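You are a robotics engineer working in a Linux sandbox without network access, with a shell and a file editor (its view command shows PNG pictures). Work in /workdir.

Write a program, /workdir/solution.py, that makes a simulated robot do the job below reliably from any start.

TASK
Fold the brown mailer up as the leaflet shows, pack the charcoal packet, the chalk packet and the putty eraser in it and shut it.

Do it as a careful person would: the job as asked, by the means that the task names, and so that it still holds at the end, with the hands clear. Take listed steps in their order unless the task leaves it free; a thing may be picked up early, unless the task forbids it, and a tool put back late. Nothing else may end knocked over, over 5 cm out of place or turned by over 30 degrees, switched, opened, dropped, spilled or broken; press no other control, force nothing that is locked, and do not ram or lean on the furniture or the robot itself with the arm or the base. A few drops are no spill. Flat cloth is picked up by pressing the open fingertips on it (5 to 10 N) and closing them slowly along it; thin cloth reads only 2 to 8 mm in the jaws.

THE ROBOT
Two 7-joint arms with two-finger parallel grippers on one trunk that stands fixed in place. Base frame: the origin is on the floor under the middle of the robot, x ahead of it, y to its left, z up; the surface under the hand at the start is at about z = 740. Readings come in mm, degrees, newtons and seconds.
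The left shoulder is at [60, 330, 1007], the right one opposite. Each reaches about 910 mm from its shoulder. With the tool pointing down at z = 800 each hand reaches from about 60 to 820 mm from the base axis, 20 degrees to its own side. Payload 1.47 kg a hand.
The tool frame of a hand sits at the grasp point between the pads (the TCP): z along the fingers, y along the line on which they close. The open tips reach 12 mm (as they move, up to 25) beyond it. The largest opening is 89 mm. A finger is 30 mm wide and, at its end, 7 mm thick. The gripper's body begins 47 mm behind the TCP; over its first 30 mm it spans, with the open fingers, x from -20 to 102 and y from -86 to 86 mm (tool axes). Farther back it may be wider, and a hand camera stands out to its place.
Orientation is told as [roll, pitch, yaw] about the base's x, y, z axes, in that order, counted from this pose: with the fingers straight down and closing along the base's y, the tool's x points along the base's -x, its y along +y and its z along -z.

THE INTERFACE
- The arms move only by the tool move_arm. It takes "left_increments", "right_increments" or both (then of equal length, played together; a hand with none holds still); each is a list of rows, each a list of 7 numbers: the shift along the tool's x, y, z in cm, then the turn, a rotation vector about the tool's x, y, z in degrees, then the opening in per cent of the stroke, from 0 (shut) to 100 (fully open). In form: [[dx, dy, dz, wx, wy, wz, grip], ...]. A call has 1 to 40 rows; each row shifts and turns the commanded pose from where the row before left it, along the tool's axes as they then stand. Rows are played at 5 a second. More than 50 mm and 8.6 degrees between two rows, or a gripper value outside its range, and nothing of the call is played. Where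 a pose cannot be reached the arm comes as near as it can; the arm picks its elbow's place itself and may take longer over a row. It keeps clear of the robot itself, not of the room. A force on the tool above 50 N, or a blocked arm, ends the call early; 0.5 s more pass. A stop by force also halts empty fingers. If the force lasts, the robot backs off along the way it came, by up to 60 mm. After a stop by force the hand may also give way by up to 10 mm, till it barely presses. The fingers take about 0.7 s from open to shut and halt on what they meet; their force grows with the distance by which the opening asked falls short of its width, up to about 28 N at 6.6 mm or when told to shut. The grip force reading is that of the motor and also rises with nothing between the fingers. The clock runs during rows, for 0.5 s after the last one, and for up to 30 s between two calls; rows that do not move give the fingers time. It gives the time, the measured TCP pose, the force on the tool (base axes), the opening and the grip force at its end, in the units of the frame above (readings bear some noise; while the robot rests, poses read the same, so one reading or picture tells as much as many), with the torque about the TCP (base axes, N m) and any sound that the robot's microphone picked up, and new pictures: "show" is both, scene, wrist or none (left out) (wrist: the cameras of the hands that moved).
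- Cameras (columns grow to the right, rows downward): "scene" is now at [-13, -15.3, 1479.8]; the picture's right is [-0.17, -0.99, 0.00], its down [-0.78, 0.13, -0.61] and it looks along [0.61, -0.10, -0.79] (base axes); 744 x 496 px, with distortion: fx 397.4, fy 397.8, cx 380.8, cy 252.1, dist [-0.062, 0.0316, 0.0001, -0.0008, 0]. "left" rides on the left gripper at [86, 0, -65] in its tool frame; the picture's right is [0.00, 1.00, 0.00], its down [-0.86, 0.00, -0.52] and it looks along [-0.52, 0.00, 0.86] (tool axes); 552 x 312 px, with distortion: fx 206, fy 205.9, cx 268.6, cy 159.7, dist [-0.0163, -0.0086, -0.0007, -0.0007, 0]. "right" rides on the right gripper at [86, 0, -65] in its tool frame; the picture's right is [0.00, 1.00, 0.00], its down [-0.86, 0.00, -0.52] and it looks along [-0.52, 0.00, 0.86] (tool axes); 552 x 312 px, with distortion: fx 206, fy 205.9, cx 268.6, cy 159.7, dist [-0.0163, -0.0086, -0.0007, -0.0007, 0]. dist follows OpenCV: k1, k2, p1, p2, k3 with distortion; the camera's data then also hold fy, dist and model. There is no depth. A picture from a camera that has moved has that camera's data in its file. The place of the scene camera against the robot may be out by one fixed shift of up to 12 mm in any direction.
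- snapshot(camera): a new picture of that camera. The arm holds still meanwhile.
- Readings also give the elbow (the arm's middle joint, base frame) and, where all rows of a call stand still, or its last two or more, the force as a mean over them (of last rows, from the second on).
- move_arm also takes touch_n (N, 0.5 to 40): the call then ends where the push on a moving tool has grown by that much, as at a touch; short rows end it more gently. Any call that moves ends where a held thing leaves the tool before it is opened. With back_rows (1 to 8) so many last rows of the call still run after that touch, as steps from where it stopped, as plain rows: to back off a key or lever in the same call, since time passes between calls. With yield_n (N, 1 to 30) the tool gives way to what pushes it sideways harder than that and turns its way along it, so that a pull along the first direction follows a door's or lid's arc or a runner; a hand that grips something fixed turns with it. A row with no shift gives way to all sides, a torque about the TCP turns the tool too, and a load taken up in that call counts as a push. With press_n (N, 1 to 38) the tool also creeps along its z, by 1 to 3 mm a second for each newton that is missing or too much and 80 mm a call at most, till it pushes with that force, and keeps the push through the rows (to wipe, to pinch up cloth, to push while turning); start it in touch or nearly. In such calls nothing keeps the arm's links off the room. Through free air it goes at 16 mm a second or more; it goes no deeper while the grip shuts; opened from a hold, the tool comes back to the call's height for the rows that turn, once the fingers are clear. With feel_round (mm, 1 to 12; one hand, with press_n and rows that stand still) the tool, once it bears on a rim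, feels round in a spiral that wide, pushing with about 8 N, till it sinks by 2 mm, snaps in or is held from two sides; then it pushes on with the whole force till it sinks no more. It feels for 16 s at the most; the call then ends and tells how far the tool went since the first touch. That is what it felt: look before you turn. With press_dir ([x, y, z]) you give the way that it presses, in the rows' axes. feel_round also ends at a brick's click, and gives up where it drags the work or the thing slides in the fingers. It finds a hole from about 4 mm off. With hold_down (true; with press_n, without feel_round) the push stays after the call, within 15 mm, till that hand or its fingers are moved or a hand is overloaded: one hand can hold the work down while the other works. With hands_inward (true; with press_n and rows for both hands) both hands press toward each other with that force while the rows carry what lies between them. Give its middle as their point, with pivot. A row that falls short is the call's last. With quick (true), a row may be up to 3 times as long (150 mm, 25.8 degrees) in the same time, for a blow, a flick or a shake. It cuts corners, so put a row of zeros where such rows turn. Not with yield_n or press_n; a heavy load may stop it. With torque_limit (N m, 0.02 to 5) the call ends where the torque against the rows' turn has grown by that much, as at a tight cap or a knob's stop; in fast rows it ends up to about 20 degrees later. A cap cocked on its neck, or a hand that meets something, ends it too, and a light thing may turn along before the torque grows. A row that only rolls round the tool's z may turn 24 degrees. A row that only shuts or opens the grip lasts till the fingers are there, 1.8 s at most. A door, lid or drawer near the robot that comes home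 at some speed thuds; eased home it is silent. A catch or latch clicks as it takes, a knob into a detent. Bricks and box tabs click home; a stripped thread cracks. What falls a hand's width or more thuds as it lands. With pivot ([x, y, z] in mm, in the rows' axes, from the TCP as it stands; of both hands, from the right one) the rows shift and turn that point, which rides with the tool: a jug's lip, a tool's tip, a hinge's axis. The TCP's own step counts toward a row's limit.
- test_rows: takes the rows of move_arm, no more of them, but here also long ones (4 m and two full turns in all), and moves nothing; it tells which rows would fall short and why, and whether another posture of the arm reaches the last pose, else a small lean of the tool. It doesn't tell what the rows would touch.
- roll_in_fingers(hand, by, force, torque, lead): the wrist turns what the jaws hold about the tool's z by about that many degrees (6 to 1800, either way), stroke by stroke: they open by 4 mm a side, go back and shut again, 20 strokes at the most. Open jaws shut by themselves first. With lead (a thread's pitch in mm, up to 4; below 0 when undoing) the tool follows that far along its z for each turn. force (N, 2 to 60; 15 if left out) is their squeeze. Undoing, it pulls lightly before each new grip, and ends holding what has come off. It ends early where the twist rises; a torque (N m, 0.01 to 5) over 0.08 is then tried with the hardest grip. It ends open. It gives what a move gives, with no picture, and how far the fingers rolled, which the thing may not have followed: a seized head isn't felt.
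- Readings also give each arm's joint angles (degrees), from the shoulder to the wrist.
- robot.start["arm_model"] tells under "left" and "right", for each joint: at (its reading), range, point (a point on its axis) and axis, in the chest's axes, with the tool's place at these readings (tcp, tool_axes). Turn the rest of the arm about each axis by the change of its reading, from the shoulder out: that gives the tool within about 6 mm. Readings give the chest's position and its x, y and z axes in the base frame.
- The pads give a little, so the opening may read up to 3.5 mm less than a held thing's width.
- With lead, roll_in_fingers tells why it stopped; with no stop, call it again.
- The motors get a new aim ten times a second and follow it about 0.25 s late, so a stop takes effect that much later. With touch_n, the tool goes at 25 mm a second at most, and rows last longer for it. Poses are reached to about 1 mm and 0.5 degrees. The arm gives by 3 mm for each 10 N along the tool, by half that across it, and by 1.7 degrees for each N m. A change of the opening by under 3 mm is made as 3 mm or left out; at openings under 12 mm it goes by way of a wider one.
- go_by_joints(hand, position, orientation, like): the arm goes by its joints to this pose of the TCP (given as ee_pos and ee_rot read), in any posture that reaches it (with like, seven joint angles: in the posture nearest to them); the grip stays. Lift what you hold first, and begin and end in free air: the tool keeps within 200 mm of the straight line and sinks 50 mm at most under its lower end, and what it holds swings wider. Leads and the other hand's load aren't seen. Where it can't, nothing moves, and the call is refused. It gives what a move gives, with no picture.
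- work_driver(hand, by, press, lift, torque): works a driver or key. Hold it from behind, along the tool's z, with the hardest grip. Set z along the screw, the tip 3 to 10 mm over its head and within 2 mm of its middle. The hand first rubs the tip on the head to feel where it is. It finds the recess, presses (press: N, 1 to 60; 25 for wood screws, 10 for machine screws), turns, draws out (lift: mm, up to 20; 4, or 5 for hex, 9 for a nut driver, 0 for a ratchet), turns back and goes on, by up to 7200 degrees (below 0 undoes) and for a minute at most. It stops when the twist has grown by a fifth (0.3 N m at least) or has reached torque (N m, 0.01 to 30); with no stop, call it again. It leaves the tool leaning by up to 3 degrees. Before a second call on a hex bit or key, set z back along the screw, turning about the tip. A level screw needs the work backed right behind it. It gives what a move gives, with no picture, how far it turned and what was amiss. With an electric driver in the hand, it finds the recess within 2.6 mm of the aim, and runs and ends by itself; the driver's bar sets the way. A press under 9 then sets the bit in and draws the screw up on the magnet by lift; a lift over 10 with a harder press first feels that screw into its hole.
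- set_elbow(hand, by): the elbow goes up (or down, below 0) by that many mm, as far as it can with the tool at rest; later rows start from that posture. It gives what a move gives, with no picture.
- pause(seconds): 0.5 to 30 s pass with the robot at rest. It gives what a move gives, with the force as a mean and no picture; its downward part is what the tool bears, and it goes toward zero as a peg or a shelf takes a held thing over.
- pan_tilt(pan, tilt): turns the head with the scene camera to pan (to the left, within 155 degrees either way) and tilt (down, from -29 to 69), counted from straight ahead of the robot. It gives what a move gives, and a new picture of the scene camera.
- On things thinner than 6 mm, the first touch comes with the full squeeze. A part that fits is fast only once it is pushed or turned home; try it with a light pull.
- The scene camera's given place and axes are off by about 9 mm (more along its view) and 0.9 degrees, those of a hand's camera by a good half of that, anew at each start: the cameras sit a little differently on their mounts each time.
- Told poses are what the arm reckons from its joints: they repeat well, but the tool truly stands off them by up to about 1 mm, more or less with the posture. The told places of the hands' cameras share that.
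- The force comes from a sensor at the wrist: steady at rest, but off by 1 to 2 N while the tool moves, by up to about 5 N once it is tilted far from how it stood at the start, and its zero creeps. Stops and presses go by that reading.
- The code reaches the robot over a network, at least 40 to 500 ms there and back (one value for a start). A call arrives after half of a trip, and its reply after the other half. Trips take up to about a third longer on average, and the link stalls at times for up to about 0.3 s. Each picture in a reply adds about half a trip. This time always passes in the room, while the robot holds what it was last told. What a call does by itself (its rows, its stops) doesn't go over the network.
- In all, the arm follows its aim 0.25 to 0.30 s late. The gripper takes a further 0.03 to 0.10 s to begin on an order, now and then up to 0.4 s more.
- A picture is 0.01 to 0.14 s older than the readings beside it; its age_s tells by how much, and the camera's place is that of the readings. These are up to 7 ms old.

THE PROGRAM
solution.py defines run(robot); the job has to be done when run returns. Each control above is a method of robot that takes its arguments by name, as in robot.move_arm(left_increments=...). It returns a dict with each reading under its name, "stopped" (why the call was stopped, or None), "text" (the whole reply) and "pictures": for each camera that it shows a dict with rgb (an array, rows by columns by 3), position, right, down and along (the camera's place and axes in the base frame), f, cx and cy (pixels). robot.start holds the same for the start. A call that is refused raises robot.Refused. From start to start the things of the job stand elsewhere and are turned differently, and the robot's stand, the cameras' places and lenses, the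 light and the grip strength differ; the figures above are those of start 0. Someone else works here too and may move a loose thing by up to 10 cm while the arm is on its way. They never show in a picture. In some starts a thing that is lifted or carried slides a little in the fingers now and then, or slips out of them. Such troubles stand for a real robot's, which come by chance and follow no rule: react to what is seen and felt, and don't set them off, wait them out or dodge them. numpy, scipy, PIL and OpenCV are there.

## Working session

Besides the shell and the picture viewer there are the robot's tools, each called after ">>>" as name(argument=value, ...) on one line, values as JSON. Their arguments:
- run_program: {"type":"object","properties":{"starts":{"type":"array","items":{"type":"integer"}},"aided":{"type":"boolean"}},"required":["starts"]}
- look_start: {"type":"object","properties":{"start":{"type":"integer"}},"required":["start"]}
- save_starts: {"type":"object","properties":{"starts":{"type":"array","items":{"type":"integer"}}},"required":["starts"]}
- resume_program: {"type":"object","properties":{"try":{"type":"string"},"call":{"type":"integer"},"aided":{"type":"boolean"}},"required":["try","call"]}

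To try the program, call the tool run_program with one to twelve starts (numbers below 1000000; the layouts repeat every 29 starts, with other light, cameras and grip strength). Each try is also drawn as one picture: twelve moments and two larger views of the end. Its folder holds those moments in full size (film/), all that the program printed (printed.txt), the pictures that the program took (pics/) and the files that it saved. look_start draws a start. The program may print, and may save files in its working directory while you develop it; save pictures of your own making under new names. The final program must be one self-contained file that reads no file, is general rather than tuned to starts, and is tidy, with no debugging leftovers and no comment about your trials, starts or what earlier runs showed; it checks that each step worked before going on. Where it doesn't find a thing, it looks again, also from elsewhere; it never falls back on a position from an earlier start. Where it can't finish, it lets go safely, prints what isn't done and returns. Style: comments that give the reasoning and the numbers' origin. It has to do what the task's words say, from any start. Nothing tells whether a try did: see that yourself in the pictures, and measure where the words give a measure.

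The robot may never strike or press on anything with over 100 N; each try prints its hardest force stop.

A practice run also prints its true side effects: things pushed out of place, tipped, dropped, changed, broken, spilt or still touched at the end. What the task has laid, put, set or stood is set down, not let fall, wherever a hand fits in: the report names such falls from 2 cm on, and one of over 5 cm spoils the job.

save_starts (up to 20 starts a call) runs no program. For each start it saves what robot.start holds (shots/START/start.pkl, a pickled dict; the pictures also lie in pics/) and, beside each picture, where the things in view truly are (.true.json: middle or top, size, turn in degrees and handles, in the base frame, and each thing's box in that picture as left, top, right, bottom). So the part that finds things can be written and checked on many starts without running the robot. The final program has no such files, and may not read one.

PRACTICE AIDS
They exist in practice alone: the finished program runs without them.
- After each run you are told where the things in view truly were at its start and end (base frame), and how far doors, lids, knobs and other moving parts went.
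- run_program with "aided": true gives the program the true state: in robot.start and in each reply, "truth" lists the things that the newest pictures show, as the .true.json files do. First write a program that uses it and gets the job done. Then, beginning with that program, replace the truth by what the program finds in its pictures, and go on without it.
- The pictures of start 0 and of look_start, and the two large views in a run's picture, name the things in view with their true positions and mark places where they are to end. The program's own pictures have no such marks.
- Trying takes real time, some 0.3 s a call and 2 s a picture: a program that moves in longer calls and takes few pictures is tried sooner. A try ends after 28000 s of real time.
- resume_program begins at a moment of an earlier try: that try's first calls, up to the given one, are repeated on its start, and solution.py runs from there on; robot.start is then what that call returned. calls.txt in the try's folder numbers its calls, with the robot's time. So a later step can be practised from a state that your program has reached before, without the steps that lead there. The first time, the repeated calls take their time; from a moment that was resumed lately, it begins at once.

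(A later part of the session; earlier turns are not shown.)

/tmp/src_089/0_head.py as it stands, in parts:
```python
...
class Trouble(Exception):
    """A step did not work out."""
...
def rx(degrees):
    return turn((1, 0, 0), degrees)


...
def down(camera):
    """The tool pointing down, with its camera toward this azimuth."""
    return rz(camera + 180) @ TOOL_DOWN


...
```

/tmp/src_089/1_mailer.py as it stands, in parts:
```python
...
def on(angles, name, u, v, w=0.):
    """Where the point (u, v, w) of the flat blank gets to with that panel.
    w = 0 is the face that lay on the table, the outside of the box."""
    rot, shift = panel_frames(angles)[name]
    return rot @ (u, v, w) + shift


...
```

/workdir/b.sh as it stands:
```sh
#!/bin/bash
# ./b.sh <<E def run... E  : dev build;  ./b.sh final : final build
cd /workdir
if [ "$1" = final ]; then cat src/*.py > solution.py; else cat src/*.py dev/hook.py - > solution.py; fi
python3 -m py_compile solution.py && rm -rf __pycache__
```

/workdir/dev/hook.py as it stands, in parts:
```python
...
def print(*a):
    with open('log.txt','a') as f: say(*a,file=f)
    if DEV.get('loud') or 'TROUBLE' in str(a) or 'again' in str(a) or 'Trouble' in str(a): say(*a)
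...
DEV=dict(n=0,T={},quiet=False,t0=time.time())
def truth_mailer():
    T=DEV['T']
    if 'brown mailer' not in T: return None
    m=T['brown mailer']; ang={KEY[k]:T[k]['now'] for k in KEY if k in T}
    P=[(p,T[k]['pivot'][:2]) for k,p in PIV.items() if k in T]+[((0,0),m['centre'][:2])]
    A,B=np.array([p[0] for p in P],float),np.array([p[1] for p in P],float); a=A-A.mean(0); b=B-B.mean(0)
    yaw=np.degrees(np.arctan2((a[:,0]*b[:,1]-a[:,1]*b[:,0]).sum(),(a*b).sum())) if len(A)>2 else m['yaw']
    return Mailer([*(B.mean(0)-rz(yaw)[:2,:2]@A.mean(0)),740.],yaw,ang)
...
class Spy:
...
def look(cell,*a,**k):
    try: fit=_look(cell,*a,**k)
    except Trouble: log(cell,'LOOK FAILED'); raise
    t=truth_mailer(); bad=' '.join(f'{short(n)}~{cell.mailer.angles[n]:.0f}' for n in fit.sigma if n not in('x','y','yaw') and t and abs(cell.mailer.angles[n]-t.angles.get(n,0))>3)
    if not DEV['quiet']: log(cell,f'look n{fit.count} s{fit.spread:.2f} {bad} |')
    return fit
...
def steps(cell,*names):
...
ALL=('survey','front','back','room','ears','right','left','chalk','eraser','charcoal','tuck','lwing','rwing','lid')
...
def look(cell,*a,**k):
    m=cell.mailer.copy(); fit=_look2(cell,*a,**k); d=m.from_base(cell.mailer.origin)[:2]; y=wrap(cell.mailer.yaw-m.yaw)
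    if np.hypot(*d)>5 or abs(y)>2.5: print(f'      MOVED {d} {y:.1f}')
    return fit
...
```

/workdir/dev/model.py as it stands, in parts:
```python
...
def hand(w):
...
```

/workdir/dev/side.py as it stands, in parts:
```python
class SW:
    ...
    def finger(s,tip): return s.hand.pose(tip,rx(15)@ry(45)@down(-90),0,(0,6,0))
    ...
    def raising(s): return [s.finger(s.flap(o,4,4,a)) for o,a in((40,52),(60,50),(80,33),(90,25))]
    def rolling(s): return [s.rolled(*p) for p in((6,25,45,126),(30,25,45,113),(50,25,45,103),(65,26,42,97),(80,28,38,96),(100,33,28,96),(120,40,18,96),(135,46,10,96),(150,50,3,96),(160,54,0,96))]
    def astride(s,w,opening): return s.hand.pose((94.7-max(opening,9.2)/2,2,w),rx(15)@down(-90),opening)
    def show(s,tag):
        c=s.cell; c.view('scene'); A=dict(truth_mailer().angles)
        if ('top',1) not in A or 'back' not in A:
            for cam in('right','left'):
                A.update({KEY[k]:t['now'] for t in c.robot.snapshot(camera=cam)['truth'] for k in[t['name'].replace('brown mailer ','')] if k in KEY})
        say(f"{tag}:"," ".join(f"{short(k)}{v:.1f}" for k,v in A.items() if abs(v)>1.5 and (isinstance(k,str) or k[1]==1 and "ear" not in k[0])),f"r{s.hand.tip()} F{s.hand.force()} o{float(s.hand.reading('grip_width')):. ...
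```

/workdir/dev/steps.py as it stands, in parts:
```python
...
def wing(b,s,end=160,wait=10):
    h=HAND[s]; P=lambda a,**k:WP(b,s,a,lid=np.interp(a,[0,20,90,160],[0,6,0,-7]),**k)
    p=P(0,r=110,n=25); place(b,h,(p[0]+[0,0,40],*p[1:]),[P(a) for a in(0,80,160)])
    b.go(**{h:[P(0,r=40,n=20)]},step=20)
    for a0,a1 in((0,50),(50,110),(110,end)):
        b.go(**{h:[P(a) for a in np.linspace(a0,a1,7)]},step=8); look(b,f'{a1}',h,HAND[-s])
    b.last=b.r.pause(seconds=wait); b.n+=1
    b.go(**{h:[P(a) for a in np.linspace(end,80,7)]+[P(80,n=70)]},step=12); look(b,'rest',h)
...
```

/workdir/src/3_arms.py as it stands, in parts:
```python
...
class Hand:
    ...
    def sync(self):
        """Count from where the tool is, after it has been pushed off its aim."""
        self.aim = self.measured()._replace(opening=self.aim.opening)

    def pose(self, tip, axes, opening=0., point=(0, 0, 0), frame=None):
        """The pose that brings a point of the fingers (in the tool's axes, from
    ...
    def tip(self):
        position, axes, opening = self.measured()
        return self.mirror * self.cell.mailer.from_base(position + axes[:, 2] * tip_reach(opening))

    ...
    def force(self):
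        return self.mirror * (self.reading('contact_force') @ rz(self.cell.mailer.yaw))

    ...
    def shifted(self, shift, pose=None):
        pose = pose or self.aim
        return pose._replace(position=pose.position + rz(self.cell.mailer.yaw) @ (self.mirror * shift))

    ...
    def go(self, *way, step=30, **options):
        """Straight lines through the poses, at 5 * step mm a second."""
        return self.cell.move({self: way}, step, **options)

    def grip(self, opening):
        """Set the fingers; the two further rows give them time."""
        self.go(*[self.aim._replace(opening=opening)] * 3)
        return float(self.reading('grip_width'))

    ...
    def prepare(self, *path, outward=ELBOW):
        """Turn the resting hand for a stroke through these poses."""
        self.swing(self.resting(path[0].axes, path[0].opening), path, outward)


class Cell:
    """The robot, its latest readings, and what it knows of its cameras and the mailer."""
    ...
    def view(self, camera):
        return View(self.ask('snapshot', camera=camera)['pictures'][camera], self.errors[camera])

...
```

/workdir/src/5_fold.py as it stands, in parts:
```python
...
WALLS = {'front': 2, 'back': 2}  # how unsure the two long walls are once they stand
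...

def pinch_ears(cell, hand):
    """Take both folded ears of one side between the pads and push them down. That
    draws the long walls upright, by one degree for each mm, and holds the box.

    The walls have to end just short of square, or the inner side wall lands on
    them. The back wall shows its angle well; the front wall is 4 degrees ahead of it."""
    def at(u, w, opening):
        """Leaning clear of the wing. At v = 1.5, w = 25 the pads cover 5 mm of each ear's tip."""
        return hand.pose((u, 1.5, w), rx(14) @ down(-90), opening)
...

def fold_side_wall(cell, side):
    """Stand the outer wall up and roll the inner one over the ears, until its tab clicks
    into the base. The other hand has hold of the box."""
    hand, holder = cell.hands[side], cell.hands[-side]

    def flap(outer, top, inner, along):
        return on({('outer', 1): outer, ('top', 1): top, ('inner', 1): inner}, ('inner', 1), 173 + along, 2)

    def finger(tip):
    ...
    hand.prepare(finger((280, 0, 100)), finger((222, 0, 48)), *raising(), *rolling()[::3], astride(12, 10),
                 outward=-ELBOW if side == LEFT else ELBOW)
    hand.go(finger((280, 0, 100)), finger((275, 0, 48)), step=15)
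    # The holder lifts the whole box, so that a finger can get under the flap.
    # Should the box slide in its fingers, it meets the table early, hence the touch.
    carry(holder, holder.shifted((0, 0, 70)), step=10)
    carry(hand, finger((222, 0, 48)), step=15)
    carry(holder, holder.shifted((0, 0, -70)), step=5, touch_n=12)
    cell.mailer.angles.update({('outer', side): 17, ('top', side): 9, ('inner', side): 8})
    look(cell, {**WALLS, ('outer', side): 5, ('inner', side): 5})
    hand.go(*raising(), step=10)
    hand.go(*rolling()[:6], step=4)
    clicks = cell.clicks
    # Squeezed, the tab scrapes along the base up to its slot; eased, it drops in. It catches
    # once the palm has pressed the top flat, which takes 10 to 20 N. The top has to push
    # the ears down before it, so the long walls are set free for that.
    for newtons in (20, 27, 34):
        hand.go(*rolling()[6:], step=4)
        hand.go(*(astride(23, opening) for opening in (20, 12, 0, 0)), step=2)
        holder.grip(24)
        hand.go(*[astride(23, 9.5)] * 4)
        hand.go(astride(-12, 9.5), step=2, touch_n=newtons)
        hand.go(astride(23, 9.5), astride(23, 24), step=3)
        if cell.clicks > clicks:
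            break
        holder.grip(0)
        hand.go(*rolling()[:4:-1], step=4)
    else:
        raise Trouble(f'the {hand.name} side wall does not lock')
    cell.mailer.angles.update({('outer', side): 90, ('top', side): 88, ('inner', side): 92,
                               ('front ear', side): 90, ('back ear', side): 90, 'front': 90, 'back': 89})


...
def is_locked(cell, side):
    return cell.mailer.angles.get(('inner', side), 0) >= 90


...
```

```bash
cd /workdir && cp -r src /tmp/src_099 && python3 - <<'E'
import re
p='/workdir/src/5_fold.py'; s=open(p).read()
a=s.index('def pinch_ears'); b=s.index('def fold_side_wall')
s=s[:a]+'''def at_ears(hand, u, w, opening, tilt=14):
    """Astride both folded ears of one side, leaning clear of the wing. The pads cover
    5 mm or more of each ear's tip, at about 12 mm from their ends."""
    return hand.pose((u, -1.4, w + 11.6), rx(tilt) @ down(-90), opening, (0, 0, -12))


def draw_walls(cell, hand, goal, w, tilt=14):
    """Pinch the ears with the fingertips at w and push them down. That holds the box, and draws
    the long walls toward the goal angle, by one degree for each mm.

    The lid keeps the back wall 2 degrees behind the front wall. The pinch
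    makes up for that as it rolls back from a larger tilt, by a third of the roll."""
    hand.go(at_ears(hand, 96, w, 36, tilt), step=15)
    hand.go(*(at_ears(hand, 90, w, opening, tilt) for opening in (12, 0, 0)), step=3)
    if not 1 < hand.grip(0) < 8:
        raise Trouble('the fingers have missed the ears')
    hand.go(*(at_ears(hand, 90, w, 0, angle) for angle in np.linspace(tilt, 14, 4)))
    for _ in range(5):
        back = cell.mailer.angles['back']
        drop = min(goal - back, 10)
        if drop < 1:
            if cell.mailer.angles['front'] < back - 6:
                raise Trouble('the front ear has slipped out of the fingers')
            return
        level = hand.tip()[2] - drop
        for _ in range(5):  # the arm gives under the load
            if hand.tip()[2] > level + 0.5 and hand.force()[2] < 30:
                hand.go(hand.shifted((0, 0, level - hand.tip()[2])), step=3)
        # The pads keep the angle by friction; left under load, the ears would creep on.
        hand.go(hand.shifted((0, 0, 0.3 * max(hand.force()[2] - 3, 0))), step=3)
        cell.mailer.angles.update(back=back + drop, front=back + drop + 2)
        look(cell, {'front': 2, 'back': 6})
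    raise Trouble('the ears do not draw the long walls upright')


def pinch_ears(cell, hand):
    hand.prepare(at_ears(hand, 110, 150, 36), at_ears(hand, 96, 25, 36, 20), at_ears(hand, 90, 5, 0))
    hand.go(at_ears(hand, 110, 150, 36))
    cell.mailer.angles.update(front=70, back=70)  # pushing the ears has splayed the walls
    look(cell, WALLS)
    hand.go(at_ears(hand, 96, 100, 36), step=15)
    draw_walls(cell, hand, 82, 25)  # any further, and the palm would bear on the front ear


def square_walls(cell, hand):
    """The side wall's top folds over the ears only if the long walls stand at 85 degrees or more,
    and beyond 90 they are in the inner wall's way. That takes a new pinch, from where they rest."""
    hand.grip(36)
    hand.sync()
    hand.go(at_ears(hand, 96, 21, 36, 20), step=5)
    cell.mailer.angles.update(front=79, back=78)
    look(cell, WALLS)
    draw_walls(cell, hand, 88, 21, 20)


'''+s[b:]
s=s.replace('''    cell.mailer.angles.update({('outer', side): 17, ('top', side): 9, ('inner', side): 8})
    look(cell, {**WALLS, ('outer', side): 5, ('inner', side): 5})
''','''    hand.go(finger((222, 0, 14)), step=10)
    cell.mailer.angles.update({('outer', side): 11, ('top', side): 5, ('inner', side): 5})
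    look(cell, {**WALLS, ('outer', side): 5, ('inner', side): 5})
    if not is_locked(cell, -side):
        square_walls(cell, holder)
''')
open(p,'w').write(s)
E
cat dev/side.py - <<'E' | ./b.sh
def run(robot):
    s=SW(robot,'099_start654',249); h=s.holder; c=s.cell; k=s.hand
    k.go(s.finger((222,0,14)),step=10)
    c.mailer.angles.update({('outer', 1): 11, ('top', 1): 5, ('inner', 1): 5})
    look(c, {**WALLS, ('outer', 1): 5, ('inner', 1): 5})
    square_walls(c,h); s.show(f"squared est B{c.mailer.angles['back']:.1f} F{c.mailer.angles['front']:.1f}")
    k.go(*s.raising(),step=10); k.go(*s.rolling()[:6],step=4); s.show('100')
    k.go(*s.rolling()[6:8],step=4); s.show('135')
    k.go(*s.rolling()[8:],step=4); s.show('160')
    k.go(*(s.astride(23,o) for o in (20,12,0,0)),step=2); s.show('squeezed')
    k.go(*[s.astride(23,9.5)]*4); s.show(f'eased {c.clicks}')
    k.go(s.astride(-12,9.5),step=2,touch_n=20); s.show(f'press {c.clicks}')
    k.go(s.astride(23,9.5),s.astride(23,24),step=3); s.show(f'off {c.clicks}')
    h.grip(24); s.show('freed')
E
```

```text
(no output)
```

>>> resume_program(try="099_start654", call=249, aided=true)

```text
start 654: the program ran to its end; ended at 551 s after 40 calls; force stops 0; side effects: none; picture: runs/103_start654/film.png
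truly, at the start (base frame, mm): brown mailer middle [440.0, 212.0, 741.0], turned -86.0 degrees; charcoal packet middle [608.0, -323.0, 757.0], turned -135.0 degrees; brown mailer inside top [444.0, 212.0, 743.0], turned -86.0 degrees; chalk packet middle [551.0, -258.0, 757.0], turned -139.0 degrees; putty eraser middle [496.0, -197.0, 757.0], turned -142.0 degrees; brown mailer right outer wall middle [449.0, 82.0, 741.0], turned to -0.0 degrees (shut 90.0, open 0.0); brown mailer right wall top middle [452.0, 42.0, 741.0], turned to 0.0 degrees (shut 90.0, open 0.0); brown mailer right front ear middle [362.0, 93.0, 741.0], turned to -0.0 degrees (shut 90.0, open 0.0); brown mailer right back ear middle [535.0, 105.0, 741.0], turned to 0.0 degrees (shut 90.0, open 0.0); brown mailer front wall middle [353.0, 205.0, 741.0], turned to -0.0 degrees (shut 90.0, open 0.0); brown mailer back wall middle [528.0, 218.0, 741.0], turned to -0.0 degrees (shut 90.0, open 0.0); brown mailer right inner wall middle [455.0, 3.0, 741.0], turned to 0.0 degrees (shut 90.0, open 0.0); brown mailer right lid wing middle [621.0, 115.0, 741.0], turned to 0.0 degrees (shut 90.0, open 0.0); brown mailer lid middle [614.0, 224.0, 741.0], turned to -0.0 degrees (shut 90.0, open 0.0); brown mailer left outer wall middle [431.0, 341.0, 741.0], turned to -0.0 degrees (shut 90.0, open 0.0); brown mailer left front ear middle [346.0, 318.0, 741.0], turned to -0.0 degrees (shut 90.0, open 0.0)
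truly, at the end (base frame, mm): brown mailer middle [440.0, 122.0, 741.0], turned -90.0 degrees; charcoal packet middle [608.0, -323.0, 757.0], turned -135.0 degrees; brown mailer inside top [444.0, 122.0, 743.0], turned -90.0 degrees; chalk packet middle [551.0, -258.0, 757.0], turned -139.0 degrees; putty eraser middle [496.0, -197.0, 757.0], turned -142.0 degrees; brown mailer right inner wall middle [439.0, 36.0, 779.0], turned to 87.6 degrees (shut 90.0, open 0.0); brown mailer right outer wall middle [439.0, 29.0, 778.0], turned to 89.6 degrees (shut 90.0, open 0.0); brown mailer right front ear middle [409.0, 32.0, 777.0], turned to 89.4 degrees (shut 90.0, open 0.0); brown mailer left front ear middle [410.0, 215.0, 777.0], turned to 82.6 degrees (shut 90.0, open 0.0); brown mailer right wall top middle [439.0, 32.0, 814.0], turned to 91.8 degrees (shut 90.0, open 0.0); brown mailer left back ear middle [470.0, 216.0, 777.0], turned to 80.3 degrees (shut 90.0, open 0.0); brown mailer left outer wall middle [440.0, 252.0, 742.0], turned to 0.6 degrees (shut 90.0, open 0.0); brown mailer left wall top middle [441.0, 292.0, 742.0], turned to 0.1 degrees (shut 90.0, open 0.0); brown mailer front wall middle [387.0, 123.0, 778.0], turned to 87.9 degrees (shut 90.0, open 0.0); brown mailer right lid wing middle [494.0, 13.0, 863.0], turned to 0.1 degrees (shut 90.0, open 0.0); brown mailer back wall middle [492.0, 122.0, 778.0], turned to 88.0 degrees (shut 90.0, open 0.0)
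truly, parts that move: brown mailer right outer wall turns from 90 (shut) to 0 (open) degrees: -0 at the start, -0 to 90.3 on the way, 89.6 at the end; brown mailer right wall top turns from 90 (shut) to 0 (open) degrees: 0 at the start, 0 to 99.5 on the way, 91.8 at the end; brown mailer right front ear turns from 90 (shut) to 0 (open) degrees: -0 at the start, -0 to 89.9 on the way, 89.4 at the end; brown mailer right back ear turns from 90 (shut) to 0 (open) degrees: 0 at the start, 0 to 89.5 on the way, 89.5 at the end; brown mailer front wall turns from 90 (shut) to 0 (open) degrees: -0 at the start, -0 to 88.4 on the way, 87.9 at the end; brown mailer back wall turns from 90 (shut) to 0 (open) degrees: -0 at the start, -0 to 88 on the way, 88 at the end; brown mailer right inner wall turns from 90 (shut) to 0 (open) degrees: 0 at the start, 0 to 109.1 on the way, 87.6 at the end; brown mailer right lid wing turns from 90 (shut) to 0 (open) degrees: 0 at the start, 0 to 0.1 on the way, 0.1 at the end
[254] look n269 s0.39  | B80 F88 Ro11 Rt5 Ri5 Lbe90 Lfe90 d[ 0.2 -0.5] -0.0
[259] look n230 s0.47  | B78 F80 Ro10 Rt4 Ri4 Lfe82 d[ 0.7 -1.1] -0.1
[262] grip l 0 -> 2.8 25N
[269] look n270 s0.39  | B88 F87 Ro12 Rt4 Ri4 Lbe90 Lfe90 d[ 0.  -0.3] 0.4
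squared est B88.1 F88.7: B87.5 F87.4 Ro11.5 Rt4.5 Ri4.0 r[228.3   2.2  10.1] F[0.2 0.  0.2] o0.0 | l w12.1 F5
100: F87.6 Ro89.8 Rt94.9 Ri9.0 B87.7 r[74.9  4.2 59.7] F[-0.6 -0.   1.6] o47.5 | l w11.9 F6
135: B87.7 F87.6 Ro90.3 Rt99.5 Ri36.3 r[74.2  2.7 40.2] F[-0.8  0.6  2. ] o44.0 | l w11.9 F4
160: B87.7 F87.6 Ro90.2 Rt99.2 Ri60.5 r[80.8  1.9 24.5] F[-1.2  0.6  1.9] o27.5 | l w11.9 F4
squeezed: B87.8 F87.6 Ro90.1 Rt71.2 Ri108.9 r[90.1  2.2 25.5] F[ 1.6 -1.   6.4] o9.5 | l w11.8 F5
   >282 move heard: click
eased 1: B87.9 F87.8 Ro89.7 Rt80.5 Ri99.8 r[90.1  1.8 22.7] F[ 1.2  0.3 -0.3] o9.5 | l w11.7 F5
press 1: B87.9 F87.8 Ro89.6 Rt92.8 Ri87.5 r[89.5  1.8 13.4] F[ 1.5 -0.3  1.6] o9.5 | l w11.9 F1
off 1: B88.0 F87.9 Ro89.6 Rt91.8 Ri87.6 r[83.2  1.9 22.4] F[-0.3  0.4  0.2] o23.5 | l w11.8 F0
freed: B88.0 F87.9 Ro89.6 Rt91.8 Ri87.6 r[83.   1.7 22.5] F[-0.3  0.3  0.1] o23.5 | l w11.4 F0
```

```bash
cd /workdir && python3 - <<'E'
p='/workdir/src/5_fold.py'; s=open(p).read()
a=s.index('    # Squeezed, the tab scrapes'); b=s.index("    else:\n        raise Trouble(f'the {hand.name} side wall does not lock')")
s=s[:a]+'''    # Squeezed, the tab scrapes along the base up to its slot; eased, it drops in. It catches
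    # at the latest when the palm has pressed the top flat, which takes 10 to 20 N.
    for newtons in (20, 26, 32):
        hand.go(*rolling()[6:], step=4)
        hand.go(*(astride(23, opening) for opening in (20, 12, 0, 0)), step=2)
        hand.go(*[astride(23, 9.5)] * 4)
        hand.go(astride(-12, 9.5), step=2, touch_n=newtons)
        hand.go(astride(23, 9.5), astride(23, 24), step=3)
        if cell.clicks > clicks:
            break
        hand.go(*rolling()[:4:-1], step=4)
'''+s[b:]
open(p,'w').write(s)
E
./b.sh <<'E'
_dw=draw_walls
def draw_walls(cell,hand,goal,*a):
    _dw(cell,hand,goal,*a); cell.view('scene'); t=truth_mailer().angles
    print(f"DRAWN {goal}: est B{cell.mailer.angles['back']:.1f} F{cell.mailer.angles['front']:.1f} true B{t.get('back',0):.1f} F{t.get('front',0):.1f} tip{hand.tip()} F{hand.force()}")
def run(robot):
    DEV['aided']=True
    steps(Cell(Spy(robot)),*ALL[:7])
E
```

```text
(no output)
```

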